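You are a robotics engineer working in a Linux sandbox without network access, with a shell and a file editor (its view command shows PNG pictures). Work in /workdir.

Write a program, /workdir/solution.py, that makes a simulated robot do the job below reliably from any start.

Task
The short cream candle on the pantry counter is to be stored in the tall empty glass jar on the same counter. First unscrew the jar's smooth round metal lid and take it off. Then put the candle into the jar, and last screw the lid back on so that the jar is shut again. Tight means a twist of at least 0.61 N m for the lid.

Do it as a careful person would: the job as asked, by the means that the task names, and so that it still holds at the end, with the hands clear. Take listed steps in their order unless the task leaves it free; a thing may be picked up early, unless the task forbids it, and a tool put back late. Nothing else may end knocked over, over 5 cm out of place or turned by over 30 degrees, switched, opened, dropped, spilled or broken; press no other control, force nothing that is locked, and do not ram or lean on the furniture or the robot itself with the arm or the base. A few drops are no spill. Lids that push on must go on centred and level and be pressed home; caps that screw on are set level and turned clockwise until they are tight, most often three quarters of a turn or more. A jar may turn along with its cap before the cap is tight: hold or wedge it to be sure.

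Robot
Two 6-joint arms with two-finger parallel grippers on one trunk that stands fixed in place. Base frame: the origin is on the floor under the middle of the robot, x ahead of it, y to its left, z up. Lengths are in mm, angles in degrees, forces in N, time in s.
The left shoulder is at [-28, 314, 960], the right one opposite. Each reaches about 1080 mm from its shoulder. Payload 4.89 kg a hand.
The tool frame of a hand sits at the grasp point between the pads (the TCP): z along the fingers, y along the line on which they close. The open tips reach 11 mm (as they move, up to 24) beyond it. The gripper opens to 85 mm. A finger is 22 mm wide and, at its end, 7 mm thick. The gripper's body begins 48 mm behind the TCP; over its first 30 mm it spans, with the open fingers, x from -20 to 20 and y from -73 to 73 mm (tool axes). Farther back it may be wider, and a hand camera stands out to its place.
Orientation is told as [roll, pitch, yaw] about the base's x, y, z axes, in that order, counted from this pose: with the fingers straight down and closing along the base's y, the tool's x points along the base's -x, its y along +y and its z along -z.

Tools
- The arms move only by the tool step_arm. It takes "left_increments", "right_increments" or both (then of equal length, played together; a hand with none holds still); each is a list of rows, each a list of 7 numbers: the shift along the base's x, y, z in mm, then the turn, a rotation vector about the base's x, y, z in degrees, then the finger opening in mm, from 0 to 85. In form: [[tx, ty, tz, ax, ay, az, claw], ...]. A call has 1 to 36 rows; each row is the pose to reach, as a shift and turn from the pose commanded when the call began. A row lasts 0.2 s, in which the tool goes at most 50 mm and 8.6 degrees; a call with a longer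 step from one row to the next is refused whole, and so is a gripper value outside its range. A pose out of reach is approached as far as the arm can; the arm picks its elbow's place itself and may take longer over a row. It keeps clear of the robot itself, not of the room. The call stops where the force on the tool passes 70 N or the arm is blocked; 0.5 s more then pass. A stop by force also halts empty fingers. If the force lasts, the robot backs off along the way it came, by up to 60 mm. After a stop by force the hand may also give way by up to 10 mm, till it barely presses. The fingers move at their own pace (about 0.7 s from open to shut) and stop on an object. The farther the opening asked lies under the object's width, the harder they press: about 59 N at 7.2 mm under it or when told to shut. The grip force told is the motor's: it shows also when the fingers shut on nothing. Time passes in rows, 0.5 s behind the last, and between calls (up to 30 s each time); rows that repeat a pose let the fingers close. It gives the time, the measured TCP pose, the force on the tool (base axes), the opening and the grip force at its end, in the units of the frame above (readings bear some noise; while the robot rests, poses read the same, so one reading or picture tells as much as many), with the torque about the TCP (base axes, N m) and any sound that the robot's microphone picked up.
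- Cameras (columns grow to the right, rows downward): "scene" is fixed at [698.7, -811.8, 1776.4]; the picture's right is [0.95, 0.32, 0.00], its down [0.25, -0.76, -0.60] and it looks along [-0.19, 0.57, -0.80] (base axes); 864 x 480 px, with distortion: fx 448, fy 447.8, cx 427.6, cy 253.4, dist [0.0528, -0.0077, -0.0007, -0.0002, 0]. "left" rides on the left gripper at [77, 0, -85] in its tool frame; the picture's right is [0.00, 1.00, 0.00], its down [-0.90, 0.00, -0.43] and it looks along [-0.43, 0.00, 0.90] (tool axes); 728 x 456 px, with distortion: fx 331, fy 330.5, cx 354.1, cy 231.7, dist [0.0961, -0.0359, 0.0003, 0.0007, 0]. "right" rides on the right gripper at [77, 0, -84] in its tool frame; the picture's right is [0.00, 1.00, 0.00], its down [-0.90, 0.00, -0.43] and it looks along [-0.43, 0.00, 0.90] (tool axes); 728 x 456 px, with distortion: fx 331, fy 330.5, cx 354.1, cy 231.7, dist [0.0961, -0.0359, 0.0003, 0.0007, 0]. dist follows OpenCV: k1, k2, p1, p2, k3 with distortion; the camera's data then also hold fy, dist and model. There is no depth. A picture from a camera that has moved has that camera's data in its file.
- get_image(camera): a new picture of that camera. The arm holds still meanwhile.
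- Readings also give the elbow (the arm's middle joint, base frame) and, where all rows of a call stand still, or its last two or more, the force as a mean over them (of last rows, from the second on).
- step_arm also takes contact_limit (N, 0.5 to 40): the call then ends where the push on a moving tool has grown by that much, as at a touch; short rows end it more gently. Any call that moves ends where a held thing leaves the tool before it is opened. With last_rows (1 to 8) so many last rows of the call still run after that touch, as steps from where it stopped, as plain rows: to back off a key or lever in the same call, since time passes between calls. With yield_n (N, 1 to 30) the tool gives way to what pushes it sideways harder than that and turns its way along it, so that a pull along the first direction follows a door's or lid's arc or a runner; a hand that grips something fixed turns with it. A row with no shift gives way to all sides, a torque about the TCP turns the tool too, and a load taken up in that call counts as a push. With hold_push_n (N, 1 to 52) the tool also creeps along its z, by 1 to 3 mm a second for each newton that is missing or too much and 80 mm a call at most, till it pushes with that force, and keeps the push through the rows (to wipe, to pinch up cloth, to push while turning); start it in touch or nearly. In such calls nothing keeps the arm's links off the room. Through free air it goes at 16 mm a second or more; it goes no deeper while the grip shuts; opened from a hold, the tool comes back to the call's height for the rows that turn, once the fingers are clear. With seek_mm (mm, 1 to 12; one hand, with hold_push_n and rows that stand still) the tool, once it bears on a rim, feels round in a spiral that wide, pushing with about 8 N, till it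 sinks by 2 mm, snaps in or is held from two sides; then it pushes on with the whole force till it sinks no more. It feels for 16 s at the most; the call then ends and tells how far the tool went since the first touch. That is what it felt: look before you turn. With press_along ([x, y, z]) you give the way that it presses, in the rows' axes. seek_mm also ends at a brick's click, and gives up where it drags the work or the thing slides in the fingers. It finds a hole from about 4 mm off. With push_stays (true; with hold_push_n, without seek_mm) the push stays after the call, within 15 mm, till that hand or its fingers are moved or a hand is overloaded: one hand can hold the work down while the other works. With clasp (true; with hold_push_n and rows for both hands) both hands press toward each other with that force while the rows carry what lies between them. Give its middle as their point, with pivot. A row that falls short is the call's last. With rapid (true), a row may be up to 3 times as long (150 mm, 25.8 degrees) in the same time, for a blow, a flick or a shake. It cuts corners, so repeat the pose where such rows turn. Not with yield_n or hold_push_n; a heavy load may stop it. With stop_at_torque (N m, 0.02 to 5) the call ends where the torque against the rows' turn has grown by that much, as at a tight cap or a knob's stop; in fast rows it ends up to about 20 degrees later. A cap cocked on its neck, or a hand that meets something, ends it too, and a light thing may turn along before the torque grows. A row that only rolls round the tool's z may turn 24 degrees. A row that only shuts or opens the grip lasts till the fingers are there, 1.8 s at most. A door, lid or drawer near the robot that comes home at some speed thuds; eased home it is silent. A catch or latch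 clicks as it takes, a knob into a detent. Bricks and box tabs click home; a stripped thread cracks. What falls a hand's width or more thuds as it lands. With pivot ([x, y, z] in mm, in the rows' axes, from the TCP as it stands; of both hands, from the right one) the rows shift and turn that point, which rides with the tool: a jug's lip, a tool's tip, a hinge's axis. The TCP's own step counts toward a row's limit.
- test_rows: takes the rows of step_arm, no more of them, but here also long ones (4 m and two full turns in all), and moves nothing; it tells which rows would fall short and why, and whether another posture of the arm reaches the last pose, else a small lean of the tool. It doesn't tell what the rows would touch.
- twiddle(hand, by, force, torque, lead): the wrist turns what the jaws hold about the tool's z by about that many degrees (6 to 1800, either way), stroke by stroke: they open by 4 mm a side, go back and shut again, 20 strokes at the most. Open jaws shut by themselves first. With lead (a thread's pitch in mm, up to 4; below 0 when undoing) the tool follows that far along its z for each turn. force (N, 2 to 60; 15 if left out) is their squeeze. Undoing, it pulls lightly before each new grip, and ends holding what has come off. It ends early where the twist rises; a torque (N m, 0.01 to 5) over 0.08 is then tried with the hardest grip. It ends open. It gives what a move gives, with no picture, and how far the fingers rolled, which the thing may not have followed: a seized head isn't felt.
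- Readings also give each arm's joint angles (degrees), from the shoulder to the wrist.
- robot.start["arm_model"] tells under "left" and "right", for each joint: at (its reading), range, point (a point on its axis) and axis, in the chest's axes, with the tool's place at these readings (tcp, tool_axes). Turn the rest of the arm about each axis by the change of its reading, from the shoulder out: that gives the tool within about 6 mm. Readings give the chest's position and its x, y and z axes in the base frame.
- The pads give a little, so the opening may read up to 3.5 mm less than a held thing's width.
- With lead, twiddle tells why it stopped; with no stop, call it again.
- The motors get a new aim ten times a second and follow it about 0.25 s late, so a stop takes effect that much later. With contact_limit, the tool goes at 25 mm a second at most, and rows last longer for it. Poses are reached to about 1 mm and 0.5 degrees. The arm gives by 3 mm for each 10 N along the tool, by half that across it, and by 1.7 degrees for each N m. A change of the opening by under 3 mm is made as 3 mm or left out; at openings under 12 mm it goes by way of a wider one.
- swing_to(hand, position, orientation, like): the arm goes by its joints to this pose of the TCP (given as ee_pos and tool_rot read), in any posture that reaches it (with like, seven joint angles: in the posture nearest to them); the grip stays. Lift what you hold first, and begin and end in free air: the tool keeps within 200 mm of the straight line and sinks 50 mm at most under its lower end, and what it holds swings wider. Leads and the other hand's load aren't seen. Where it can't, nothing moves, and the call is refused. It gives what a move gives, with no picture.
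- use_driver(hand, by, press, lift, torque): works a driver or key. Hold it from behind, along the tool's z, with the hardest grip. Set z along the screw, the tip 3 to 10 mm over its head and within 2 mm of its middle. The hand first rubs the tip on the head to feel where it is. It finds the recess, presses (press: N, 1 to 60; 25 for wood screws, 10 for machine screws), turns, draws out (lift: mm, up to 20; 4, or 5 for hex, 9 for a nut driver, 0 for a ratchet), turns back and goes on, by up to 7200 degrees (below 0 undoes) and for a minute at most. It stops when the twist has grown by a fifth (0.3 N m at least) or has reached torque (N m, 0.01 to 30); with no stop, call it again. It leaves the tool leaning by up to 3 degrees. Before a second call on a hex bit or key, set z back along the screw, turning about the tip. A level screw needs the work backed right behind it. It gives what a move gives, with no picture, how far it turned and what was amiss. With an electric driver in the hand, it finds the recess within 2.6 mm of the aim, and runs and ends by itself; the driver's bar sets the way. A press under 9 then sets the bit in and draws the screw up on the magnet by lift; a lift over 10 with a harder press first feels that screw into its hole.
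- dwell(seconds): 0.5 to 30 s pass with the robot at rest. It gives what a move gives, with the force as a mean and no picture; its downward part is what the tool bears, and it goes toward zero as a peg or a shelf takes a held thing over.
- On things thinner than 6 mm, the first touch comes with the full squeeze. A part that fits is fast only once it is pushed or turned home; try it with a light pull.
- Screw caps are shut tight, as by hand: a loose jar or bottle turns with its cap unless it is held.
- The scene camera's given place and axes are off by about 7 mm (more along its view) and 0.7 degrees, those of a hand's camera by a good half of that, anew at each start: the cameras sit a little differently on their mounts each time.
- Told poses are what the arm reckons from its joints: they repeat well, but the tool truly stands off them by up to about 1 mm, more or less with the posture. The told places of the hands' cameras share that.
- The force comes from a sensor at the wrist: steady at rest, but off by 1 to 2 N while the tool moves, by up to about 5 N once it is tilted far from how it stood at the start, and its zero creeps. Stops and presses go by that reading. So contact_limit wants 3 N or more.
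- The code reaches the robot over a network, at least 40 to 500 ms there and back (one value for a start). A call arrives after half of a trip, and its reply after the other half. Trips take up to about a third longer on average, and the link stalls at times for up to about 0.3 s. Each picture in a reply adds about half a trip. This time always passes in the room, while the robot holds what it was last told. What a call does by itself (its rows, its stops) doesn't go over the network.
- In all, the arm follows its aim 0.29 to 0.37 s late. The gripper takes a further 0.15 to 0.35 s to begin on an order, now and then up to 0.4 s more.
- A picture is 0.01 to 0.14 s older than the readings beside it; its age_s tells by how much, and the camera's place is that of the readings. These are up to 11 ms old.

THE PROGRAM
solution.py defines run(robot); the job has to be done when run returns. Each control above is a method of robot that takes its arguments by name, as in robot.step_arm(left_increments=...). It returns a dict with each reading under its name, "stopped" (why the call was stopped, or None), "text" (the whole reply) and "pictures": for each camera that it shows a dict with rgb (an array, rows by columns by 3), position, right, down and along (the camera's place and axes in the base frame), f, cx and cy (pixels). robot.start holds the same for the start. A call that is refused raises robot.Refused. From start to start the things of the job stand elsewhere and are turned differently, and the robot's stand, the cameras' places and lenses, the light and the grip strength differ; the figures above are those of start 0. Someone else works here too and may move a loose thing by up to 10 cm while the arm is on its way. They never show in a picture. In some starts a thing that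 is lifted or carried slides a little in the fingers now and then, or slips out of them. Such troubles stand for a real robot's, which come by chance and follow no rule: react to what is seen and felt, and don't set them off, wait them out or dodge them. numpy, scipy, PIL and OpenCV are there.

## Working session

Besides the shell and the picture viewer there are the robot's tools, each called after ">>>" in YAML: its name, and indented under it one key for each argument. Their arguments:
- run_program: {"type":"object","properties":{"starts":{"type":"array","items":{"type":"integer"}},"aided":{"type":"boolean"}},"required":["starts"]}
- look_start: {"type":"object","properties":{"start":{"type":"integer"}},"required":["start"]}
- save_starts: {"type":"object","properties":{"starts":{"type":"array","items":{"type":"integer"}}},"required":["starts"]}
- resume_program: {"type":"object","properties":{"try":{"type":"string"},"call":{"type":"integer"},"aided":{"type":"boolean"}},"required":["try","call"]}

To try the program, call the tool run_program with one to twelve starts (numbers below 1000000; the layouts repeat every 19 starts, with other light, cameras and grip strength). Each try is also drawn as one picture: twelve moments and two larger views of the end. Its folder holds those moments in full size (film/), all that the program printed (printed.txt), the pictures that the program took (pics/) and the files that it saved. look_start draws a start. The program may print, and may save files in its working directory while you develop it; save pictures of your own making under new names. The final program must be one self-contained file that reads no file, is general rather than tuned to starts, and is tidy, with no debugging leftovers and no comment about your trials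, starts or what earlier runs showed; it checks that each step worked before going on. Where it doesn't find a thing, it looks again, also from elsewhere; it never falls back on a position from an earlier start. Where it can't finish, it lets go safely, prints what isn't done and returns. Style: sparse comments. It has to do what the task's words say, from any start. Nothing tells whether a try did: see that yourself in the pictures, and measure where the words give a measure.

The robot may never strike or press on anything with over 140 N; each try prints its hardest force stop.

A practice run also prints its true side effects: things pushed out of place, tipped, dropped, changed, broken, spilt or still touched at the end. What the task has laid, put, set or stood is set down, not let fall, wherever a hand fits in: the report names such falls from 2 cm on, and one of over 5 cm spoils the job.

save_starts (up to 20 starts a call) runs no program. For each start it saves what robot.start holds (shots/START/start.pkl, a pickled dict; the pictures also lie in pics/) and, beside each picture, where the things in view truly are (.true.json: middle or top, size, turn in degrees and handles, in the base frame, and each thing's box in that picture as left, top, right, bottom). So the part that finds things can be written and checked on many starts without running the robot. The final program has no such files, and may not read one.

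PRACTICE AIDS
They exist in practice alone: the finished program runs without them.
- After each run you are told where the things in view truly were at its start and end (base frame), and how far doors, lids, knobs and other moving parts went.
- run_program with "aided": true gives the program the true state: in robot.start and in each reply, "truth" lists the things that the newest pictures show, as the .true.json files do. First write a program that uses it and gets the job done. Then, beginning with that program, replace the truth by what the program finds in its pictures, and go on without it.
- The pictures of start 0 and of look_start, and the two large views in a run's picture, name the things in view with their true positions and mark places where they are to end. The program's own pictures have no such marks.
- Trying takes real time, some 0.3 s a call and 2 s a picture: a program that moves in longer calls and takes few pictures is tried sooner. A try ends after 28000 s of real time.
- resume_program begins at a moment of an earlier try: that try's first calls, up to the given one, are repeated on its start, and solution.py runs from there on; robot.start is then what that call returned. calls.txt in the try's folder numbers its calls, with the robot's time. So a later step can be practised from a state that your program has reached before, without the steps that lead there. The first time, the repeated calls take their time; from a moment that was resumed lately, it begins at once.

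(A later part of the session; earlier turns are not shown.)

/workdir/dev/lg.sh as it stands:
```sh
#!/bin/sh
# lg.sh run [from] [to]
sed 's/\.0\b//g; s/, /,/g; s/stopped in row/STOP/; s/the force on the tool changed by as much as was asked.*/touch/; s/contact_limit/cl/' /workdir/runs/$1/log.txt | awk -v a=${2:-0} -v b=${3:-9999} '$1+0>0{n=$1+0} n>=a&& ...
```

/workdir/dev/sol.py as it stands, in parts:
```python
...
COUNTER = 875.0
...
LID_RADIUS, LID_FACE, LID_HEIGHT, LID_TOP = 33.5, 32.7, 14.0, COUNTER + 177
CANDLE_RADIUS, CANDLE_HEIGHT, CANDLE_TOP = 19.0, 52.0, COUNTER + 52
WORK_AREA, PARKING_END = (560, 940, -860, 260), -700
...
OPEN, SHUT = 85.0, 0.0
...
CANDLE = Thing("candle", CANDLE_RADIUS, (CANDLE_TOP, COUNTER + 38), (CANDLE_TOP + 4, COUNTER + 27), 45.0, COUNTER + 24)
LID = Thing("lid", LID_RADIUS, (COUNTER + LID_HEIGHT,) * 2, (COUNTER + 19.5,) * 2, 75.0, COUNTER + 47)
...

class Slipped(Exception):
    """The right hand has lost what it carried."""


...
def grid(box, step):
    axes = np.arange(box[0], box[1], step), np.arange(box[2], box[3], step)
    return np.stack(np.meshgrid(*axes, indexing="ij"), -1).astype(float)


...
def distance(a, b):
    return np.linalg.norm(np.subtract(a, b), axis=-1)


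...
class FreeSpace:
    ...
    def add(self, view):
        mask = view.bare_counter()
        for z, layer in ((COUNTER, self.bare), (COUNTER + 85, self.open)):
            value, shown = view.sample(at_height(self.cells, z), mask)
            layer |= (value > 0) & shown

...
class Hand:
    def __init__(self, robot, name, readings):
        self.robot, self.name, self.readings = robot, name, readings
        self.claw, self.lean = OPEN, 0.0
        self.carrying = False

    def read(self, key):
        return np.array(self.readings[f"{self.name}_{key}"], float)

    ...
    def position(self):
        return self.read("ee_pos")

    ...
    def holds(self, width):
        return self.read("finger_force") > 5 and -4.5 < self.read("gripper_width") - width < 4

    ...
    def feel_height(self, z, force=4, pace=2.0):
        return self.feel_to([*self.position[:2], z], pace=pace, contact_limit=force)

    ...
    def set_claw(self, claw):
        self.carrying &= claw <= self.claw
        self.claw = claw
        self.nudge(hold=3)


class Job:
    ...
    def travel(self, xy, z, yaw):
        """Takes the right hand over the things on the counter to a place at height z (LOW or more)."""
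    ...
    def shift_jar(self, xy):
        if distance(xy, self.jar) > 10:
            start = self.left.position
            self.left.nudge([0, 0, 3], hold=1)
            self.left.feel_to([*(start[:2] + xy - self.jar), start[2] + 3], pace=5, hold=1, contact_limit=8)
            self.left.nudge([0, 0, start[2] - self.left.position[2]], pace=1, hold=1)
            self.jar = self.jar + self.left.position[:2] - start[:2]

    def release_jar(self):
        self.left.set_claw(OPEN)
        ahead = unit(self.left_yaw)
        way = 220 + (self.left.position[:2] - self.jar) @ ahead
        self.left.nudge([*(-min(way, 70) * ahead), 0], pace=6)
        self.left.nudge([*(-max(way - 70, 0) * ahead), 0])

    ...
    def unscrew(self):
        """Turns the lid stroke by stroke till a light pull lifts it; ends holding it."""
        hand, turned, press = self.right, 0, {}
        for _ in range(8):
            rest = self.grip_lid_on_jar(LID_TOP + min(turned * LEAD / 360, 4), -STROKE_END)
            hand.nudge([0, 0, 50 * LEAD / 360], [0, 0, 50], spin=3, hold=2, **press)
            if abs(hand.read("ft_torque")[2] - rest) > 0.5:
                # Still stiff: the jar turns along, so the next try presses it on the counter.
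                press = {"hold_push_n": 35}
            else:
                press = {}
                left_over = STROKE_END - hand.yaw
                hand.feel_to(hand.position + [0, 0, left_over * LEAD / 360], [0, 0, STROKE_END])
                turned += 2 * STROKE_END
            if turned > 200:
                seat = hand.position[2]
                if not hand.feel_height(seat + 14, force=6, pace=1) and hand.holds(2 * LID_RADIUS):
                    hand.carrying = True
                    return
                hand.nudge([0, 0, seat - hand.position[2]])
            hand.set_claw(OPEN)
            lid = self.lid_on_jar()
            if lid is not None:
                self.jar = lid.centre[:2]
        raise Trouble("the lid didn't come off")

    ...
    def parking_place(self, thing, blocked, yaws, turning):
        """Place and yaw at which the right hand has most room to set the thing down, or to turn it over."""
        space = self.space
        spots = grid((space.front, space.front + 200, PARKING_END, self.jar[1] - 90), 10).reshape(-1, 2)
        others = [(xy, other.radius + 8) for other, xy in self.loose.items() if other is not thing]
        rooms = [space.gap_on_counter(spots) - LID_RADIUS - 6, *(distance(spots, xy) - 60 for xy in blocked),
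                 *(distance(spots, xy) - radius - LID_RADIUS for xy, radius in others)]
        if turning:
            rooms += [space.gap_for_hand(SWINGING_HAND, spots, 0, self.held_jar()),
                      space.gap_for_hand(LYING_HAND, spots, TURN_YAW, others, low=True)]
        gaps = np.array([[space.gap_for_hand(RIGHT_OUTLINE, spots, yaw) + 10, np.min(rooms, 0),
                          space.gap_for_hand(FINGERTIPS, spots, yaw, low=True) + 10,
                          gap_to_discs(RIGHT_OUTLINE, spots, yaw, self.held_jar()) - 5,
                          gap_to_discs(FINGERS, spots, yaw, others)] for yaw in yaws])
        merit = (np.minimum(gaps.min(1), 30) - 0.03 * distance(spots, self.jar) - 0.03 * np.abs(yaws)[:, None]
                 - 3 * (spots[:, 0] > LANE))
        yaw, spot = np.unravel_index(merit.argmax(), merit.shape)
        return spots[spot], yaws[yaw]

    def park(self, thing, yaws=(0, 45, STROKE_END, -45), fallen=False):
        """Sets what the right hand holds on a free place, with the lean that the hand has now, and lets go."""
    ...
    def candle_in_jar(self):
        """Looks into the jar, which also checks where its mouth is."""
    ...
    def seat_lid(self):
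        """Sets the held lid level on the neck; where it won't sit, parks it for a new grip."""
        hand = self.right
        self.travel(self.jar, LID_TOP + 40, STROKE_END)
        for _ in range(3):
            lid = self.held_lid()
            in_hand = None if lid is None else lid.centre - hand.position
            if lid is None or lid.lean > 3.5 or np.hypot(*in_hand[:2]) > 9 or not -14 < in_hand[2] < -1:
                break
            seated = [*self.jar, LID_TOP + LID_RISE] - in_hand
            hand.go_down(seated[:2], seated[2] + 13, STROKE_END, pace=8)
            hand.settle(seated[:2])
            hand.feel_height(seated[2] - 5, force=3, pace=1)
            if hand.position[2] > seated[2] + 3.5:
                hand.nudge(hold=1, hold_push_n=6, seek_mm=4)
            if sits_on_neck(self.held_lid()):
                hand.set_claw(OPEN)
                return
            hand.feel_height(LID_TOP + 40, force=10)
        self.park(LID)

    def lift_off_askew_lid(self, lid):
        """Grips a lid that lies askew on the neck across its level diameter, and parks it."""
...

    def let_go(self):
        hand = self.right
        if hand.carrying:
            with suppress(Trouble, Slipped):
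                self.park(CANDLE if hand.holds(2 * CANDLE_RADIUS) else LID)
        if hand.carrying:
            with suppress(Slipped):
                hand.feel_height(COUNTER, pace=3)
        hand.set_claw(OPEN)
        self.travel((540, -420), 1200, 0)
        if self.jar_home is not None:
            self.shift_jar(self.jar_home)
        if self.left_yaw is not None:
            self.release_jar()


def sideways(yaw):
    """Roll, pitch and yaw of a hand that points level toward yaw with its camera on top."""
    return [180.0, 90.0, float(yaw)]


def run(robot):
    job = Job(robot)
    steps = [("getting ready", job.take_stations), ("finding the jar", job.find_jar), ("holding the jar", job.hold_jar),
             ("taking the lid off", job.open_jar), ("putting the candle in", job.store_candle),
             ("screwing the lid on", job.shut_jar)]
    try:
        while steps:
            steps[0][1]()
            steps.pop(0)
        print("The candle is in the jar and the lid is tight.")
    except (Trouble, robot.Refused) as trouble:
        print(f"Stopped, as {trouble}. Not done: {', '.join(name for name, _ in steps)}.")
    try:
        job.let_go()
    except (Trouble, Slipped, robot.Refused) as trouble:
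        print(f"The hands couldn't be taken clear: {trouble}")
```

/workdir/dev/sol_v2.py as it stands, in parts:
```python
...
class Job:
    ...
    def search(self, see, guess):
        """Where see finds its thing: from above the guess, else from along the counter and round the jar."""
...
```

>>> run_program:
  starts: [68,74,87,93,80,81,82,83,84,85,86,106]

```text
start 68: the program ran to its end; ended at 276 s after 135 calls; force stops 0; side effects: none; picture: runs/033_start68/film.png
truly, at the start (base frame, mm): empty jar middle [754.0, -309.0, 962.0], turned -154.0 degrees; candle middle [696.0, -461.0, 901.0], turned -89.0 degrees
truly, at the end (base frame, mm): empty jar middle [754.0, -309.0, 962.0], turned -155.0 degrees; candle middle [756.0, -310.0, 905.0], turned -97.0 degrees; lid middle [754.0, -309.0, 1046.0], turned -84.0 degrees; baking cupboard latch middle [645.0, -18.0, 733.0], turned to -0.0 degrees (shut 0.0, open 90.0); slotted wooden block middle [887.0, -90.0, 975.0], turned -94.0 degrees; microwave start button middle [826.0, 76.0, 949.0], slid to -0.0 (shut 0.0, open 3.0); microwave timer dial middle [819.0, 94.0, 1012.0], turned to 0.0 degrees (shut 0.0, open 180.0); microwave stop button middle [826.0, 113.0, 949.0], slid to -0.0 (shut 0.0, open 3.0); bread roll middle [810.0, -545.0, 902.0]
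truly, parts that move: microwave timer dial turns from 0 (shut) to 180 (open) degrees: 0 at the start, 0 to 0 on the way, 0 at the end; microwave stop button slides from 0 (shut) to 3 (open) mm: -0 at the start, -0 to -0 on the way, -0 at the end; microwave door turns from 0 (shut) to 95 (open) degrees: 0 at the start, 0 to 0 on the way, 0 at the end; microwave start button slides from 0 (shut) to 3 (open) mm: -0 at the start, -0 to -0 on the way, -0 at the end; baking cupboard latch turns from 0 (shut) to 90 (open) degrees: -0 at the start, -0 to -0 on the way, -0 at the end
The lid was turned by 264 degrees to a twist of 0.95 N m.
The candle is in the jar and the lid is tight.

start 74: the program ran to its end; ended at 258 s after 132 calls; force stops 0; side effects: none; picture: runs/033_start74/film.png
truly, at the start (base frame, mm): empty jar middle [689.0, -295.0, 962.0], turned 172.0 degrees; candle middle [759.0, -419.0, 901.0], turned 49.0 degrees; microwave timer dial middle [769.0, 44.0, 1012.0], turned to 0.0 degrees (shut 0.0, open 180.0)
truly, at the end (base frame, mm): empty jar middle [689.0, -294.0, 962.0], turned 173.0 degrees; candle middle [691.0, -292.0, 905.0], turned 48.0 degrees; lid middle [689.0, -294.0, 1046.0], turned -41.0 degrees; baking cupboard latch middle [595.0, -68.0, 733.0], turned to -0.0 degrees (shut 0.0, open 90.0); microwave start button middle [776.0, 26.0, 949.0], slid to -0.0 (shut 0.0, open 3.0); slotted wooden block middle [837.0, -140.0, 975.0], turned -94.0 degrees; microwave timer dial middle [769.0, 44.0, 1012.0], turned to 0.0 degrees (shut 0.0, open 180.0); microwave stop button middle [776.0, 63.0, 949.0], slid to -0.0 (shut 0.0, open 3.0); bread roll middle [760.0, -595.0, 902.0]
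truly, parts that move: microwave timer dial turns from 0 (shut) to 180 (open) degrees: 0 at the start, 0 to 0 on the way, 0 at the end; microwave door turns from 0 (shut) to 95 (open) degrees: 0 at the start, 0 to 0 on the way, 0 at the end; microwave stop button slides from 0 (shut) to 3 (open) mm: -0 at the start, -0 to -0 on the way, -0 at the end; microwave start button slides from 0 (shut) to 3 (open) mm: -0 at the start, -0 to -0 on the way, -0 at the end; baking cupboard latch turns from 0 (shut) to 90 (open) degrees: -0 at the start, -0 to -0 on the way, -0 at the end
The lid was turned by 264 degrees to a twist of 1.03 N m.
The candle is in the jar and the lid is tight.

start 87: the program ran to its end; ended at 260 s after 132 calls; force stops 0; side effects: none; picture: runs/033_start87/film.png
truly, at the start (base frame, mm): empty jar middle [754.0, -309.0, 962.0], turned -154.0 degrees; candle middle [696.0, -461.0, 901.0], turned -89.0 degrees; lid middle [754.0, -309.0, 1045.0], turned -154.0 degrees
truly, at the end (base frame, mm): empty jar middle [755.0, -309.0, 962.0], turned -154.0 degrees; candle middle [759.0, -311.0, 905.0], turned -93.0 degrees; lid middle [755.0, -309.0, 1046.0], turned -77.0 degrees; baking cupboard latch middle [645.0, -18.0, 733.0], turned to -0.0 degrees (shut 0.0, open 90.0); slotted wooden block middle [887.0, -90.0, 975.0], turned -94.0 degrees; microwave start button middle [827.0, 76.0, 949.0], slid to -0.0 (shut 0.0, open 3.0); microwave timer dial middle [819.0, 94.0, 1012.0], turned to 0.0 degrees (shut 0.0, open 180.0); microwave stop button middle [827.0, 113.0, 949.0], slid to -0.0 (shut 0.0, open 3.0); bread roll middle [810.0, -545.0, 902.0]
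truly, parts that move: microwave timer dial turns from 0 (shut) to 180 (open) degrees: 0 at the start, 0 to 0 on the way, 0 at the end; microwave stop button slides from 0 (shut) to 3 (open) mm: -0 at the start, -0 to -0 on the way, -0 at the end; microwave door turns from 0 (shut) to 95 (open) degrees: 0 at the start, 0 to 0 on the way, 0 at the end; microwave start button slides from 0 (shut) to 3 (open) mm: -0 at the start, -0 to -0 on the way, -0 at the end; baking cupboard latch turns from 0 (shut) to 90 (open) degrees: -0 at the start, -0 to -0 on the way, -0 at the end
The lid was turned by 263 degrees to a twist of 0.95 N m.
The candle is in the jar and the lid is tight.

start 93: the program ran to its end; ended at 258 s after 127 calls; force stops 0; side effects: none; picture: runs/033_start93/film.png
truly, at the start (base frame, mm): empty jar middle [689.0, -295.0, 962.0], turned 172.0 degrees; candle middle [759.0, -419.0, 901.0], turned 49.0 degrees
truly, at the end (base frame, mm): empty jar middle [689.0, -295.0, 962.0], turned 172.0 degrees; candle middle [690.0, -287.0, 905.0], turned 61.0 degrees; lid middle [689.0, -295.0, 1046.0], turned -100.0 degrees; baking cupboard latch middle [595.0, -68.0, 733.0], turned to -0.0 degrees (shut 0.0, open 90.0); microwave start button middle [776.0, 26.0, 949.0], slid to -0.0 (shut 0.0, open 3.0); slotted wooden block middle [837.0, -140.0, 975.0], turned -94.0 degrees; microwave timer dial middle [769.0, 44.0, 1012.0], turned to 0.0 degrees (shut 0.0, open 180.0); microwave stop button middle [776.0, 63.0, 949.0], slid to -0.0 (shut 0.0, open 3.0); bread roll middle [760.0, -595.0, 902.0]
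truly, parts that move: microwave door turns from 0 (shut) to 95 (open) degrees: 0 at the start, 0 to 0 on the way, 0 at the end; microwave timer dial turns from 0 (shut) to 180 (open) degrees: 0 at the start, 0 to 0 on the way, 0 at the end; microwave stop button slides from 0 (shut) to 3 (open) mm: -0 at the start, -0 to -0 on the way, -0 at the end; microwave start button slides from 0 (shut) to 3 (open) mm: -0 at the start, -0 to -0 on the way, -0 at the end; baking cupboard latch turns from 0 (shut) to 90 (open) degrees: -0 at the start, -0 to -0 on the way, -0 at the end
The lid was turned by 263 degrees to a twist of 0.94 N m.
The candle is in the jar and the lid is tight.

start 80: the program ran to its end; ended at 291 s after 129 calls; force stops 0; side effects: none; picture: runs/033_start80/film.png
truly, at the start (base frame, mm): empty jar middle [657.0, 7.0, 962.0], turned -114.0 degrees; candle middle [679.0, -225.0, 901.0], turned 92.0 degrees; lid middle [657.0, 7.0, 1045.0], turned -114.0 degrees; microwave timer dial middle [769.0, 94.0, 1012.0], turned to 0.0 degrees (shut 0.0, open 180.0); microwave door middle [788.0, 305.0, 987.0], turned to 0.0 degrees (shut 0.0, open 95.0); microwave stop button middle [776.0, 113.0, 949.0], slid to -0.0 (shut 0.0, open 3.0)
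truly, at the end (base frame, mm): empty jar middle [656.0, 8.0, 962.0], turned -111.0 degrees; candle middle [653.0, 7.0, 905.0], turned 95.0 degrees; lid middle [656.0, 8.0, 1046.0], turned -34.0 degrees; microwave timer dial middle [769.0, 94.0, 1012.0], turned to 0.0 degrees (shut 0.0, open 180.0); microwave stop button middle [776.0, 113.0, 949.0], slid to -0.0 (shut 0.0, open 3.0); microwave start button middle [776.0, 76.0, 949.0], slid to -0.0 (shut 0.0, open 3.0); baking cupboard latch middle [595.0, -18.0, 733.0], turned to -0.0 degrees (shut 0.0, open 90.0); microwave door middle [788.0, 305.0, 987.0], turned to 0.0 degrees (shut 0.0, open 95.0); bread roll middle [760.0, -545.0, 902.0]; roll pan middle [760.0, -600.0, 885.0], turned -90.0 degrees; slotted wooden block middle [837.0, -90.0, 975.0], turned -94.0 degrees; bread roll middle [760.0, -655.0, 902.0]
truly, parts that move: microwave timer dial turns from 0 (shut) to 180 (open) degrees: 0 at the start, 0 to 0 on the way, 0 at the end; microwave door turns from 0 (shut) to 95 (open) degrees: 0 at the start, 0 to 0 on the way, 0 at the end; microwave stop button slides from 0 (shut) to 3 (open) mm: -0 at the start, -0 to -0 on the way, -0 at the end; microwave start button slides from 0 (shut) to 3 (open) mm: -0 at the start, -0 to -0 on the way, -0 at the end; baking cupboard latch turns from 0 (shut) to 90 (open) degrees: -0 at the start, -0 to -0 on the way, -0 at the end
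The lid was turned by 264 degrees to a twist of 0.91 N m.
The candle is in the jar and the lid is tight.

start 81: the program ran to its end; ended at 318 s after 162 calls; force stops 0; side effects: none; picture: runs/033_start81/film.png
truly, at the start (base frame, mm): empty jar middle [673.0, -76.0, 962.0], turned 98.0 degrees; candle middle [654.0, -388.0, 901.0], turned 98.0 degrees; lid middle [673.0, -76.0, 1045.0], turned 98.0 degrees; microwave timer dial middle [769.0, 94.0, 1012.0], turned to 0.0 degrees (shut 0.0, open 180.0)
truly, at the end (base frame, mm): empty jar middle [674.0, -75.0, 962.0], turned 99.0 degrees; candle middle [680.0, -71.0, 905.0], turned 68.0 degrees; lid middle [674.0, -75.0, 1046.0], turned -177.0 degrees; baking cupboard latch middle [595.0, -18.0, 733.0], turned to -0.0 degrees (shut 0.0, open 90.0); microwave timer dial middle [769.0, 94.0, 1012.0], turned to 0.0 degrees (shut 0.0, open 180.0); microwave start button middle [776.0, 76.0, 949.0], slid to -0.0 (shut 0.0, open 3.0); microwave stop button middle [776.0, 113.0, 949.0], slid to -0.0 (shut 0.0, open 3.0); slotted wooden block middle [837.0, -90.0, 975.0], turned -94.0 degrees; microwave door middle [788.0, 305.0, 987.0], turned to 0.0 degrees (shut 0.0, open 95.0); bread roll middle [760.0, -545.0, 902.0]; roll pan middle [760.0, -600.0, 885.0], turned -90.0 degrees; bread roll middle [760.0, -655.0, 902.0]
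truly, parts that move: microwave timer dial turns from 0 (shut) to 180 (open) degrees: 0 at the start, 0 to 0 on the way, 0 at the end; microwave door turns from 0 (shut) to 95 (open) degrees: 0 at the start, 0 to 0 on the way, 0 at the end; microwave stop button slides from 0 (shut) to 3 (open) mm: -0 at the start, -0 to -0 on the way, -0 at the end; microwave start button slides from 0 (shut) to 3 (open) mm: -0 at the start, -0 to -0 on the way, -0 at the end; baking cupboard latch turns from 0 (shut) to 90 (open) degrees: -0 at the start, -0 to -0 on the way, -0 at the end
The lid was turned by 264 degrees to a twist of 0.97 N m.
The candle is in the jar and the lid is tight.

start 82: the program ran to its end; ended at 285 s after 131 calls; force stops 0; side effects: none; picture: runs/033_start82/film.png
truly, at the start (base frame, mm): empty jar middle [671.0, 93.0, 962.0], turned 79.0 degrees; candle middle [733.0, -417.0, 901.0], turned -26.0 degrees; lid middle [671.0, 93.0, 1045.0], turned 79.0 degrees
truly, at the end (base frame, mm): empty jar middle [671.0, 92.0, 962.0], turned 79.0 degrees; candle middle [662.0, 94.0, 905.0], turned -12.0 degrees; lid middle [671.0, 92.0, 1046.0], turned 157.0 degrees; microwave timer dial middle [769.0, 94.0, 1012.0], turned to 0.0 degrees (shut 0.0, open 180.0); microwave door middle [788.0, 305.0, 987.0], turned to 0.0 degrees (shut 0.0, open 95.0); baking cupboard latch middle [595.0, -18.0, 733.0], turned to -0.0 degrees (shut 0.0, open 90.0); bread roll middle [760.0, -545.0, 902.0]; roll pan middle [760.0, -600.0, 885.0], turned -90.0 degrees; toaster browning dial middle [747.0, 564.0, 913.0], turned to 100.0 degrees (shut 0.0, open 250.0); bread roll middle [760.0, -655.0, 902.0]
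truly, parts that move: microwave door turns from 0 (shut) to 95 (open) degrees: 0 at the start, 0 to 0 on the way, 0 at the end; microwave timer dial turns from 0 (shut) to 180 (open) degrees: 0 at the start, 0 to 0 on the way, 0 at the end; microwave start button slides from 0 (shut) to 3 (open) mm: -0 at the start, -0 to -0 on the way, -0 at the end; microwave stop button slides from 0 (shut) to 3 (open) mm: -0 at the start, -0 to -0 on the way, -0 at the end; baking cupboard latch turns from 0 (shut) to 90 (open) degrees: -0 at the start, -0 to -0 on the way, -0 at the end; toaster browning dial turns from 0 (shut) to 250 (open) degrees: 100 at the start, 100 to 100 on the way, 100 at the end
The lid was turned by 263 degrees to a twist of 0.95 N m.
The candle is in the jar and the lid is tight.

start 83: the program ran to its end; ended at 299 s after 136 calls; force stops 0; side effects: none; picture: runs/033_start83/film.png
truly, at the start (base frame, mm): empty jar middle [695.0, -251.0, 962.0], turned -154.0 degrees; candle middle [810.0, -265.0, 901.0], turned -175.0 degrees; lid middle [695.0, -251.0, 1045.0], turned -154.0 degrees
truly, at the end (base frame, mm): empty jar middle [695.0, -251.0, 962.0], turned -154.0 degrees; candle middle [696.0, -248.0, 905.0], turned -170.0 degrees; lid middle [695.0, -251.0, 1046.0], turned -69.0 degrees; baking cupboard latch middle [595.0, -18.0, 733.0], turned to -0.0 degrees (shut 0.0, open 90.0); slotted wooden block middle [837.0, -90.0, 975.0], turned -94.0 degrees; microwave start button middle [777.0, 76.0, 949.0], slid to -0.0 (shut 0.0, open 3.0); microwave timer dial middle [769.0, 94.0, 1012.0], turned to 0.0 degrees (shut 0.0, open 180.0); microwave stop button middle [777.0, 113.0, 949.0], slid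 to -0.0 (shut 0.0, open 3.0); bread roll middle [760.0, -545.0, 902.0]; roll pan middle [760.0, -600.0, 885.0], turned -90.0 degrees; bread roll middle [760.0, -655.0, 902.0]
truly, parts that move: microwave door turns from 0 (shut) to 95 (open) degrees: 0 at the start, 0 to 0 on the way, 0 at the end; microwave timer dial turns from 0 (shut) to 180 (open) degrees: 0 at the start, 0 to 0 on the way, 0 at the end; microwave stop button slides from 0 (shut) to 3 (open) mm: -0 at the start, -0 to -0 on the way, -0 at the end; microwave start button slides from 0 (shut) to 3 (open) mm: -0 at the start, -0 to -0 on the way, -0 at the end; baking cupboard latch turns from 0 (shut) to 90 (open) degrees: -0 at the start, -0 to -0 on the way, -0 at the end
The lid was turned by 263 degrees to a twist of 0.94 N m.
The candle is in the jar and the lid is tight.

start 84: the program ran to its end; ended at 249 s after 127 calls; force stops 0; side effects: none; picture: runs/033_start84/film.png
truly, at the start (base frame, mm): empty jar middle [713.0, -228.0, 962.0], turned 50.0 degrees; candle middle [690.0, -553.0, 901.0], turned -106.0 degrees; lid middle [713.0, -228.0, 1045.0], turned 50.0 degrees
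truly, at the end (base frame, mm): empty jar middle [713.0, -228.0, 962.0], turned 50.0 degrees; candle middle [715.0, -228.0, 905.0], turned -119.0 degrees; lid middle [713.0, -228.0, 1046.0], turned 174.0 degrees; baking cupboard latch middle [645.0, -18.0, 733.0], turned to -0.0 degrees (shut 0.0, open 90.0); microwave start button middle [826.0, 76.0, 949.0], slid to -0.0 (shut 0.0, open 3.0); microwave timer dial middle [819.0, 94.0, 1012.0], turned to 0.0 degrees (shut 0.0, open 180.0); slotted wooden block middle [887.0, -90.0, 975.0], turned -94.0 degrees; microwave stop button middle [826.0, 113.0, 949.0], slid to -0.0 (shut 0.0, open 3.0); bread roll middle [810.0, -545.0, 902.0]
truly, parts that move: microwave timer dial turns from 0 (shut) to 180 (open) degrees: 0 at the start, 0 to 0 on the way, 0 at the end; microwave stop button slides from 0 (shut) to 3 (open) mm: -0 at the start, -0 to -0 on the way, -0 at the end; microwave door turns from 0 (shut) to 95 (open) degrees: 0 at the start, 0 to 0 on the way, 0 at the end; microwave start button slides from 0 (shut) to 3 (open) mm: -0 at the start, -0 to -0 on the way, -0 at the end; baking cupboard latch turns from 0 (shut) to 90 (open) degrees: -0 at the start, -0 to -0 on the way, -0 at the end
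The lid was turned by 263 degrees to a twist of 0.96 N m.
The candle is in the jar and the lid is tight.

start 85: the program ran to its end; ended at 338 s after 140 calls; force stops 0; side effects: none; picture: runs/033_start85/film.png
truly, at the start (base frame, mm): empty jar middle [658.0, -55.0, 962.0], turned -50.0 degrees; candle middle [656.0, -483.0, 901.0], turned 61.0 degrees; lid middle [658.0, -55.0, 1045.0], turned -50.0 degrees; microwave timer dial middle [769.0, 94.0, 1012.0], turned to 0.0 degrees (shut 0.0, open 180.0)
truly, at the end (base frame, mm): empty jar middle [658.0, -56.0, 962.0], turned -51.0 degrees; candle middle [659.0, -53.0, 905.0], turned 54.0 degrees; lid middle [658.0, -56.0, 1046.0], turned 29.0 degrees; baking cupboard latch middle [595.0, -18.0, 733.0], turned to -0.0 degrees (shut 0.0, open 90.0); microwave timer dial middle [769.0, 94.0, 1012.0], turned to 0.0 degrees (shut 0.0, open 180.0); microwave start button middle [776.0, 76.0, 949.0], slid to -0.0 (shut 0.0, open 3.0); microwave stop button middle [776.0, 113.0, 949.0], slid to -0.0 (shut 0.0, open 3.0); microwave door middle [788.0, 305.0, 987.0], turned to 0.0 degrees (shut 0.0, open 95.0); bread roll middle [760.0, -545.0, 902.0]; slotted wooden block middle [837.0, -90.0, 975.0], turned -94.0 degrees; roll pan middle [760.0, -600.0, 885.0], turned -90.0 degrees; bread roll middle [760.0, -655.0, 902.0]
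truly, parts that move: microwave timer dial turns from 0 (shut) to 180 (open) degrees: 0 at the start, 0 to 0 on the way, 0 at the end; microwave door turns from 0 (shut) to 95 (open) degrees: 0 at the start, 0 to 0 on the way, 0 at the end; microwave stop button slides from 0 (shut) to 3 (open) mm: -0 at the start, -0 to -0 on the way, -0 at the end; microwave start button slides from 0 (shut) to 3 (open) mm: -0 at the start, -0 to -0 on the way, -0 at the end; baking cupboard latch turns from 0 (shut) to 90 (open) degrees: -0 at the start, -0 to -0 on the way, -0 at the end
The lid was turned by 263 degrees to a twist of 0.96 N m.
The candle is in the jar and the lid is tight.

start 86: the program ran to its end; ended at 258 s after 130 calls; force stops 0; side effects: none; picture: runs/033_start86/film.png
truly, at the start (base frame, mm): empty jar middle [668.0, -147.0, 962.0], turned -173.0 degrees; candle middle [703.0, -255.0, 901.0], turned 14.0 degrees; lid middle [668.0, -147.0, 1045.0], turned -173.0 degrees
truly, at the end (base frame, mm): empty jar middle [669.0, -146.0, 962.0], turned -171.0 degrees; candle middle [667.0, -142.0, 905.0], turned 24.0 degrees; lid middle [669.0, -146.0, 1046.0], turned -143.0 degrees; baking cupboard latch middle [595.0, -18.0, 733.0], turned to -0.0 degrees (shut 0.0, open 90.0); microwave start button middle [776.0, 76.0, 949.0], slid to -0.0 (shut 0.0, open 3.0); microwave timer dial middle [769.0, 94.0, 1012.0], turned to 0.0 degrees (shut 0.0, open 180.0); microwave stop button middle [776.0, 113.0, 949.0], slid to -0.0 (shut 0.0, open 3.0); slotted wooden block middle [837.0, -90.0, 975.0], turned -94.0 degrees; bread roll middle [760.0, -545.0, 902.0]; roll pan middle [760.0, -600.0, 885.0], turned -90.0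 degrees; bread roll middle [760.0, -655.0, 902.0]; microwave door middle [788.0, 305.0, 987.0], turned to 0.0 degrees (shut 0.0, open 95.0)
truly, parts that move: microwave door turns from 0 (shut) to 95 (open) degrees: 0 at the start, 0 to 0 on the way, 0 at the end; microwave timer dial turns from 0 (shut) to 180 (open) degrees: 0 at the start, 0 to 0 on the way, 0 at the end; microwave stop button slides from 0 (shut) to 3 (open) mm: -0 at the start, -0 to -0 on the way, -0 at the end; microwave start button slides from 0 (shut) to 3 (open) mm: -0 at the start, -0 to -0 on the way, -0 at the end; baking cupboard latch turns from 0 (shut) to 90 (open) degrees: -0 at the start, -0 to -0 on the way, -0 at the end
The lid was turned by 263 degrees to a twist of 0.94 N m.
The candle is in the jar and the lid is tight.

start 106: the program ran to its end; ended at 263 s after 135 calls; force stops 0; side effects: none; picture: runs/033_start106/film.png
truly, at the start (base frame, mm): empty jar middle [754.0, -309.0, 962.0], turned -154.0 degrees; candle middle [696.0, -461.0, 901.0], turned -89.0 degrees; lid middle [754.0, -309.0, 1045.0], turned -154.0 degrees
truly, at the end (base frame, mm): empty jar middle [753.0, -310.0, 962.0], turned -156.0 degrees; candle middle [742.0, -312.0, 905.0], turned -92.0 degrees; lid middle [753.0, -310.0, 1046.0], turned -81.0 degrees; baking cupboard latch middle [645.0, -18.0, 733.0], turned to -0.0 degrees (shut 0.0, open 90.0); slotted wooden block middle [887.0, -90.0, 975.0], turned -94.0 degrees; microwave start button middle [827.0, 76.0, 949.0], slid to -0.0 (shut 0.0, open 3.0); microwave timer dial middle [819.0, 94.0, 1012.0], turned to 0.0 degrees (shut 0.0, open 180.0); microwave stop button middle [827.0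, 113.0, 949.0], slid to -0.0 (shut 0.0, open 3.0); bread roll middle [810.0, -545.0, 902.0]
truly, parts that move: microwave timer dial turns from 0 (shut) to 180 (open) degrees: 0 at the start, 0 to 0 on the way, 0 at the end; microwave stop button slides from 0 (shut) to 3 (open) mm: -0 at the start, -0 to -0 on the way, -0 at the end; microwave door turns from 0 (shut) to 95 (open) degrees: 0 at the start, 0 to 0 on the way, 0 at the end; microwave start button slides from 0 (shut) to 3 (open) mm: -0 at the start, -0 to -0 on the way, -0 at the end; baking cupboard latch turns from 0 (shut) to 90 (open) degrees: -0 at the start, -0 to -0 on the way, -0 at the end
The lid was turned by 264 degrees to a twist of 0.95 N m.
The candle is in the jar and the lid is tight.
```

```bash
cd /workdir/dev && cp sol.py sol_v5.py && cat > an.py <<'EOF'
import sys,glob,re,numpy as np
for d in sorted(glob.glob('/workdir/runs/'+sys.argv[1]+'*'),key=lambda d:(d[14:17],int(d.split('start')[1]))):
    L=open(d+'/log.txt').read().split('\n'); ev=[]; fmax=(0,'')
    for l in L:
        m=re.match(r'(\d+) ([RL]) (\S*) .*? F (\[.*?\])',l)
        if not m: continue
        n,h,tag,F=m.groups(); F=np.array(eval(F)); f=np.linalg.norm(F)
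        if f>fmax[0]: fmax=(f,n+h+tag.split('>')[-1])
        z=float(re.search(r' t\d+ \[.*?, .*?, (.*?)\]',l).group(1))
        if 'left the tool' in l: ev.append(n+'SLIP')
        elif 'stopped' in l and not('park' in tag and z<940) and not(tag.endswith('seat_lid') and z<1066) and 'screw_down' not in tag: ev.append(n+'stop:'+tag.split('>')[-1]+'@%.0f'%z)
        if 'seek_mm' in l: ev.append(n+'seek')
        if "'hold_push_n': 35" in l: ev.append(n+'press')
        if 'shift_jar {' in l: ev.append(n+'shift')
        if 'heard' in l and not(tag=='store_candle'): ev.append(n+l[l.index('heard'):][:20])
    t='\n'.join(L)
    print(d[14:],'maxF %.0f %s'%fmax,'parks',t.count('= parking_place'),'plans',t.count('= plan_grip'),'thud',int('thud' in t),' '.join(ev))
EOF
python an.py 033; python an.py 032 | cut -c1-150
```

```text
033_start68 maxF 6 21Ltry_holding_jar parks 1 plans 2 thud 1 
033_start74 maxF 4 109Rscrew_down parks 1 plans 2 thud 1 
033_start80 maxF 6 33Runscrew parks 1 plans 2 thud 1 
033_start81 maxF 5 140Rscrew_down parks 2 plans 3 thud 1 
033_start82 maxF 5 40Runscrew parks 1 plans 2 thud 1 99stop:seat_lid@1068 100seek
033_start83 maxF 5 135Lrelease_jar parks 1 plans 2 thud 1 
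033_start84 maxF 4 105Rscrew_down parks 1 plans 2 thud 1 
033_start85 maxF 8 3Ltake_stations parks 1 plans 3 thud 1 108stop:seat_lid@1068 109seek
033_start86 maxF 5 108Rscrew_down parks 1 plans 2 thud 1 
033_start87 maxF 6 110Rscrew_down parks 1 plans 2 thud 1 
033_start93 maxF 5 105Rscrew_down parks 1 plans 2 thud 1 
033_start106 maxF 5 113Rscrew_down parks 1 plans 2 thud 1 
032_start68 maxF 6 68Lrelease_jar parks 8 plans 0 thud 1 63heard: thud']
032_start69 maxF 6 120Rscrew_down parks 1 plans 3 thud 1 111seek
032_start70 maxF 5 98Rseat_lid parks 1 plans 2 thud 1 97stop:seat_lid@1069 98seek
032_start71 maxF 5 131Lrelease_jar parks 1 plans 2 thud 1 101stop:seat_lid@1068 102seek
032_start72 maxF 5 156Lrelease_jar parks 2 plans 3 thud 1 124stop:seat_lid@1069 125seek
032_start73 maxF 8 219Lrelease_jar parks 4 plans 5 thud 1 
032_start74 maxF 10 48Rpark parks 2 plans 2 thud 1 49stop:park@967 108stop:seat_lid@1069 109seek
032_start75 maxF 5 109Rscrew_down parks 1 plans 2 thud 1 
032_start76 maxF 5 120Rscrew_down parks 1 plans 3 thud 1 111seek
032_start77 maxF 7 28Ltry_holding_jar parks 1 plans 2 thud 1 102seek
032_start78 maxF 5 112Rscrew_down parks 1 plans 2 thud 1 
032_start79 maxF 6 133Lrelease_jar parks 1 plans 2 thud 1 
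```

```bash
cd /workdir/dev && for r in 033_start82:94:104 033_start85:103:113 032_start70:92:102; do IFS=: read a b c <<< "$r"; echo $a; ./lg.sh $a $b $c 230 | sed 's/Mz [-0-9.]* //; s/shut_jar>//'; done; ./lg.sh 033_start81 60 110 130 | grep -v "sightings  t\|spot_c" | sed 's/ F \[[^]]*\]//; s/Mz [-0-9.]* //' | sed -n 8,32p
```

```text
033_start82
94 PIC 20 seat_lid>held_lid 
     = spot_lid ([670.2,94.4,1086.5],'lean 0.9 score 78')
95 R seat_lid  t205 [669.8,93.9,1074.9] [0.2,0.3,84.9] F [-1.1,0.2,-0.3] w 66 72.6  
96 R seat_lid>settle  t206 [669.8,93.9,1074.9] [0.2,0.3,84.9] F [-0.7,-0.2,-0.3] w 66 72.6  
97 R seat_lid>settle  t207 [668.3,93.3,1075] [0.2,0.3,84.9] F [-0.2,-0.5,-0.1] w 66 73.4  
98 R seat_lid>settle  t209 [669.8,93.8,1074.9] [0.2,0.3,84.9] F [-1.3,-0.7,-0.1] w 66 72.9  
99 R seat_lid {'cl': 3} t212 [669.4,93.9,1068.3] [0.2,0.3,84.9] F [-1.2,0.3,0.3] w 66 73.4 STOP 11 (right hand): touch
100 R seat_lid {'hold_push_n': 6,'seek_mm': 4} t217 [671.2,92.5,1060.5] [-0.1,0.2,84.9] F [-0.2,0.7,0.3] w 66 73.1 STOP 2 (right hand): it sank and bears again,or is held from two sides; the commanded pose is now 
101 PIC 21 seat_lid>held_lid 
     = spot_lid ([671.6,93.2,1055],'lean 0.6 score 72')
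102 R seat_lid  t220 [671.2,92.5,1060.5] [-0.1,0.2,84.9] F [-1.1,-0.1,-0.2] w 85.3 0.1  
103 R check_neck  t221 [671.2,92.6,1084.4] [-0.1,0.2,84.9] F [-1.6,0.6,-0.2] w 85.3 0  
104 R check_neck  t222 [669.5,94.3,1088] [-0.2,-0.3,84.9] F [-1,-0.1,-0.1] w 85.3 0.1  
033_start85
103 R seat_lid  t252 [658.5,-56.8,1092.1] [0,0,85.1] F [-0.7,-0.7,-0.4] w 65.9 57.4  
104 PIC 23 seat_lid>held_lid 
     = spot_lid ([658.8,-56.5,1085.5],'lean 0.4 score 72')
105 R seat_lid  t254 [658.1,-57.7,1075.7] [0,0,85.1] F [-0.7,-0.4,-0.4] w 65.9 57.4  
106 R seat_lid>settle  t256 [658.5,-56.5,1075.6] [0,0,85.1] F [-0.4,-0.3,-0.4] w 65.9 57.7  
107 R seat_lid>settle  t258 [658.1,-57.3,1075.4] [0,0,85.1] F [-0.4,-0.2,-0.5] w 65.9 58.2  
108 R seat_lid {'cl': 3} t261 [658,-57.2,1068.3] [0,0,85.1] F [-0.4,-0.1,0.6] w 65.9 57.3 STOP 11 (right hand): touch
109 R seat_lid {'hold_push_n': 6,'seek_mm': 4} t264 [658.2,-56.2,1060.9] [0.2,0.1,84.8] F [-0.4,0.1,0] w 65.9 57.5 STOP 2 (right hand): it sank and bears again,or is held from two sides; the commanded pose is now 
110 PIC 24 seat_lid>held_lid 
     = spot_lid ([658.6,-55.8,1054.7],'lean 0.1 score 71')
111 R seat_lid  t268 [658.2,-56.2,1060.9] [0.2,0.1,84.8] F [-1,-0.3,-0.6] w 84.6 0.1  
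112 R check_neck  t269 [658.1,-56.1,1084.9] [0.2,0.1,84.8] F [-0.4,-0.9,-0.9] w 84.6 0  
113 R check_neck  t271 [658.8,-56.5,1088.5] [-0.2,-0.1,85.2] F [-0.7,-0.5,-0.6] w 84.6 0.1  
032_start70
92 R seat_lid  t178 [735.1,-366.6,1139.4] [0.4,-0.1,-20] F [0.3,-0.1,-0.7] w 67.2 56.1  
93 R seat_lid  t182 [658.4,93.4,1139.7] [-0.4,0,85.2] F [0.2,-0.9,-0.7] w 67.2 56.4  
94 R seat_lid  t183 [659.1,92.4,1092.1] [0.1,0,85.2] F [0.3,-0.7,-0.8] w 67.2 56.3  
95 PIC 20 seat_lid>held_lid 
     = spot_lid ([658.9,93.8,1085.9],'lean 0.1 score 73')
96 R seat_lid  t185 [659,91.4,1075.6] [0.1,0,85.2] F [0.3,-0.6,-0.7] w 67.2 56.5  
97 R seat_lid {'cl': 3} t188 [658.7,91.6,1068.8] [0.1,0.1,85.2] F [0.6,-0.7,0.7] w 67.2 56.5 STOP 10 (right hand): touch
98 R seat_lid {'hold_push_n': 6,'seek_mm': 4} t206 [657.8,91.6,1061.5] [0.1,0,84.1] F [2.9,-0.2,4.3] w 67.2 56.1  ['the right tool went since the first touch: [-0.5,-0.3,0.3]']
99 PIC 21 seat_lid>held_lid 
     = spot_lid ([657.7,93.1,1055.7],'lean 0.5 score 77')
100 R seat_lid  t208 [658,91.8,1061.6] [0.1,0,84.1] F [0.4,-1,-0.8] w 84.8 0  
101 R check_neck  t209 [656.3,91.5,1081.1] [0.1,0,84.1] F [0.8,-0.3,-1] w 84.8 0  
102 R check_neck  t210 [658,93.4,1088.7] [0.1,0,85.1] F [0.8,-1,-0.9] w 84.8 0  
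65 R take>reach_for  t132 [654.1,-388,931.2] [0.3,-0.2,-45.3] w 38.1 75.8  
66 R store_candle  t134 [653.9,-388,1084.3] [0,0,-45.3] w 38.1 76  
67 R store_candle  t135 [654,-388,1140.5] [0,0,-45.3] w 38.1 76.2  
68 R store_candle  t138 [673.9,-75.1,1140.1] [0,0.3,-45.3] w 37.4 75.5  
69 R store_candle  t139 [674.8,-74.9,1139.9] [-0.2,-0.2,-45.3] w 37.4 75.4  
70 R store_candle {'cl': 4} t145 [675.1,-75,1073.5] [-0.2,-0.2,-45.3] w 37.4 76.1  
71 R store_candle  t147 [675.1,-75,1073.5] [-0.2,-0.2,-45.3] w 52.1 0.1  ['heard: thud']
72 R store_candle  t148 [674.8,-75.2,1109.8] [0.1,0.2,-45.3] w 52.1 0  
73 R store_candle  t150 [674.9,-75.2,1109.8] [0.1,0.2,-45.3] w 85 0.1  
74 R store_candle>candle_in_jar  t152 [674.7,-75.4,1139.9] [-0.2,-0.2,-45.3] w 85 0  
75 R store_candle>candle_in_jar  t154 [674.3,-135.1,1139.9] [0.2,-0.1,-85] w 85 0  
76 R store_candle>candle_in_jar  t155 [674.2,-134.9,1110.7] [0.2,-0.1,-84.9] w 85 0.1  
77 PIC 16 store_candle>candle_in_jar 
     = spot_mouth [673.2,-74.1]
81 PIC 17 take>sightings 
     = see (0.74,[704.7,-229],False,None)
     = plan_grip ([674,-75],0,0)
82 R take>reach_for  t162 [704.6,-229,1085.3] [0.1,0.2,-0.2] w 85 0.1  
83 R take>reach_for {'cl': 8} t163 [704.6,-229.1,1085.3] [0.1,0.2,-0.2] w 85 0.1  
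84 PIC 18 take>reach_for 
     = see (0.74,[704.7,-229],False,None)
85 R take>reach_for {'cl': 8} t171 [704.9,-229.2,916.7] [0.1,0.1,-0.2] w 85 0.1  
86 PIC 19 take>reach_for 
     = see (0.8,[705.7,-228],False,None)
87 R take>reach_for  t173 [705.6,-228.2,916.9] [0.1,0.2,-0.2] w 85 0.1  
```

```bash
cd /workdir/dev && ./lg.sh 033_start81 88 104 150 | grep -v "sightings  t\|spot_c" | sed 's/Mz [-0-9.]* //'; ./lg.sh 033_start85 56 72 120 | grep -A1 "=" | grep "see\|plan"
```

```text
88 R take>reach_for {'cl': 5} t175 [705.7,-228.1,894.3] [0.1,0.2,-0.2] F [-0.1,0.2,0.8] w 85 0.1  
89 R take>reach_for  t177 [705.7,-228.1,894.5] [0.1,0.2,-0.2] F [0.1,0.2,0.9] w 66.5 74.2  
90 R shut_jar>seat_lid  t180 [705.6,-228.2,1084.4] [-0.4,-0.1,-0.2] F [-0.3,0.2,-0.2] w 66.5 74.4  
91 R shut_jar>seat_lid  t181 [705.7,-228.3,1140.3] [0.1,0,-0.2] F [-0.4,-0.3,-0.7] w 66.5 73.4  
92 R shut_jar>seat_lid  t184 [674.1,-74.4,1140.3] [0.3,0,84.9] F [-0.1,-0.3,-0.2] w 66.5 72.9  
93 R shut_jar>seat_lid  t185 [674.4,-75.5,1091.5] [-0.2,-0.1,84.9] F [0.1,-0.1,0.6] w 66.5 72  
94 PIC 20 seat_lid>held_lid 
     = spot_lid ([674.7,-75,1091.9],'lean 0.2 score 79')
     = parking_place ([706,-230],0)
95 R seat_lid>park  t187 [674.3,-75.6,1140.3] [-0.1,-0.1,84.9] F [-0.3,-0.1,-0.2] w 66.5 72.2  
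96 R seat_lid>park  t190 [705.5,-229.9,1139.9] [0.1,0.5,0.3] F [-0.2,0.7,0] w 66.5 72.4  
97 R seat_lid>park  t192 [705.8,-230.2,1085.3] [-0.2,-0.2,-0.1] F [-0.4,0.4,0.5] w 66.5 72.6  
98 PIC 21 park>candle_has_come 
     = see None
99 R seat_lid>park {'cl': 5} t200 [706.3,-229.7,906.4] [-0.2,-0.2,-0.1] F [-0.6,-0.1,0.4] w 66.5 72.2  
100 R seat_lid>park {'cl': 4} t203 [706.3,-229.8,892.2] [-0.1,-0.3,-0.1] F [-0.2,0.7,0.8] w 66.5 72.2 STOP 12 (right hand): touch
101 R seat_lid>park  t205 [706.3,-229.8,892.2] [-0.1,-0.3,-0.1] F [-0.4,0.8,0.3] w 85 0  
102 R seat_lid>park  t206 [706.1,-230,932] [-0.1,-0.3,-0.1] F [-0.5,0.3,-0.2] w 85 0  
103 R shut_jar>check_neck  t208 [705.9,-230.2,1085.4] [0.3,0.4,-0.2] F [-0.3,-0.1,-0.6] w 85 0  
104 R shut_jar>check_neck  t210 [706,-230.1,1139.5] [-0.1,-0.2,-0.2] F [0.1,0,-0.4] w 85 0.1  
     = see (0.68,[655,-484],False,None)
     = plan_grip ([659,-57],-55,0)
     = see (0.68,[655,-483],False,None)
     = see (0.6,[671,-422],False,None)
     = see (0.67,[671,-422],False,None)
     = plan_grip ([659,-57],-5,0)
     = see (0.65,[671,-422],False,None)
     = see (0.57,[671,-422],False,None)
```

View /workdir/runs/033_start81/film.png

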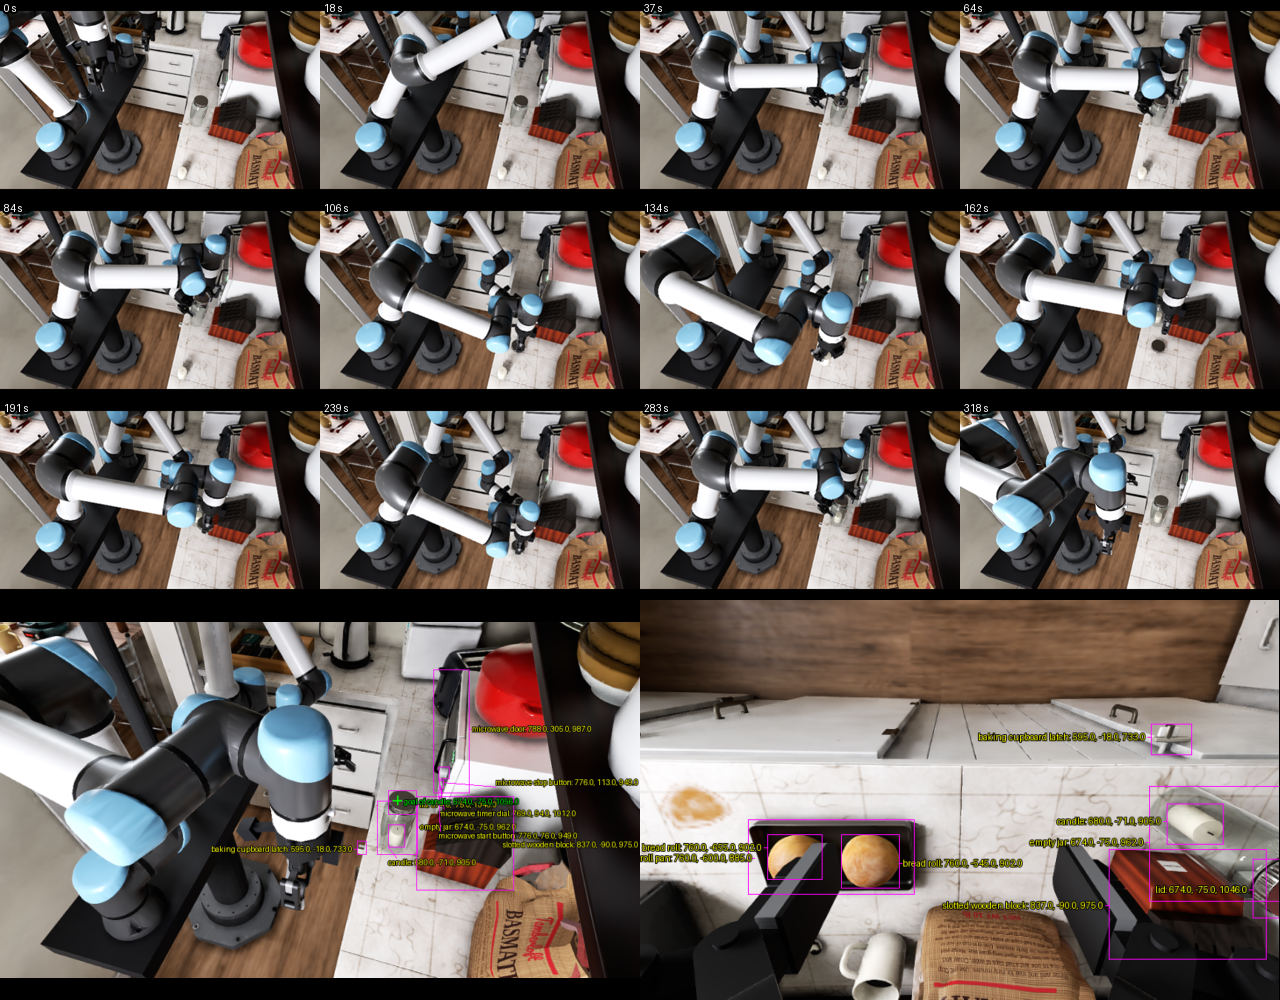

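```bash
cd /workdir/dev && for d in ../runs/03[23]*; do grep -A2 "PIC.*candle_in_jar" $d/log.txt | grep spot_candle | sed 's/.*spot_candle \[(\?\([0-9.]*\).*/\1/' | tr '\n' ' '; done; echo; grep -c "store_candle  t.*thud" ../runs/03[23]*/log.txt | cut -d: -f2 | tr '\n' ' '
python - <<'EOF'
s=open('sol.py').read()
s=s.replace('''class Slipped(Exception):
    """The right hand has lost what it carried."""
''','''class Slipped(Trouble):
    """The right hand has lost what it carried."""
''')
s=s.replace('''                self.carrying = False
                raise Slipped()
''','''                self.carrying = False
                print("Something has slipped out of the fingers.")
                raise Slipped("the fingers lost their hold")
''')
s=s.replace('''        way = 220 + (self.left.position[:2] - self.jar) @ ahead
''','''        way = np.clip(220 + (self.left.position[:2] - self.jar) @ ahead, 0, 220)
''')
s=s.replace('''        spots = grid((space.front, space.front + 200, PARKING_END, self.jar[1] - 90), 10).reshape(-1, 2)
''','''        strip = space.front, space.front + 200, min(PARKING_END, self.jar[1] - 250), self.jar[1] - 90
        spots = grid(strip, 10).reshape(-1, 2)
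''')
s=s.replace('''            hand.set_claw(OPEN)
            if self.candle_in_jar() or landed:
''','''            hand.set_claw(OPEN)
            over_jar = distance(hand.position[:2], self.jar) < 70
            if self.candle_in_jar() and over_jar or landed:
''')
s=s.replace('''            hand.feel_height(LID_TOP + 40, force=10)
        self.park(LID)
''','''            hand.feel_height(LID_TOP + 40, force=10)
        print("The lid sits badly in the fingers and is gripped anew.")
        self.park(LID)
''')
old=s[s.index('    def let_go(self):'):s.index('def sideways')]
new='''    def let_go(self):
        """Sets down whatever is still held, puts the jar back where it stood and takes both hands away."""
        hand = self.right
        with suppress(Trouble):
            if hand.carrying:
                self.park(CANDLE if hand.holds(2 * CANDLE_RADIUS) else LID)
        with suppress(Slipped):
            if hand.carrying:
                hand.feel_height(COUNTER, pace=3)
        hand.set_claw(OPEN)
        try:
            self.travel((540, -420), 1200, 0)
        finally:
            if self.jar_home is not None:
                self.shift_jar(self.jar_home)
            if self.left_yaw is not None:
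                self.release_jar()


'''
s=s.replace(old,new)
s=s.replace("except (Trouble, Slipped, robot.Refused) as trouble:","except (Trouble, robot.Refused) as trouble:")
open('sol.py','w').write(s)
EOF
python -m pyflakes sol.py 2>&1 | head; awk 'length>120' sol.py; python - <<'EOF'
import re,ast
s=open('/workdir/dev/sol.py').read(); t=ast.parse(s)
names=set()
for n in ast.walk(t):
    if isinstance(n,(ast.FunctionDef,ast.ClassDef)): names.add(n.name)
    if isinstance(n,ast.Name) and isinstance(n.ctx,ast.Store): names.add(n.id)
    if isinstance(n,ast.Attribute) and isinstance(n.ctx,ast.Store): names.add(n.attr)
    if isinstance(n,ast.alias): names.add(n.asname or n.name)
print('\nonce:',[n for n in names if len(re.findall(r'\b'+n+r'\b',s))<2])
EOF
```

```text
0.77 0.72 0.66 0.61 0.66 0.33 0.7 0.46 0.72 0.61 0.62 0.62 0.62 0.54 0.8 0.37 0.69 0.4 0.71 0.66 0.6 0.64 0.63 
0 1 1 1 1 1 1 1 1 1 1 1 1 1 1 1 1 1 1 1 1 1 1 1 
python3.13: No module named pyflakes

once: []
```

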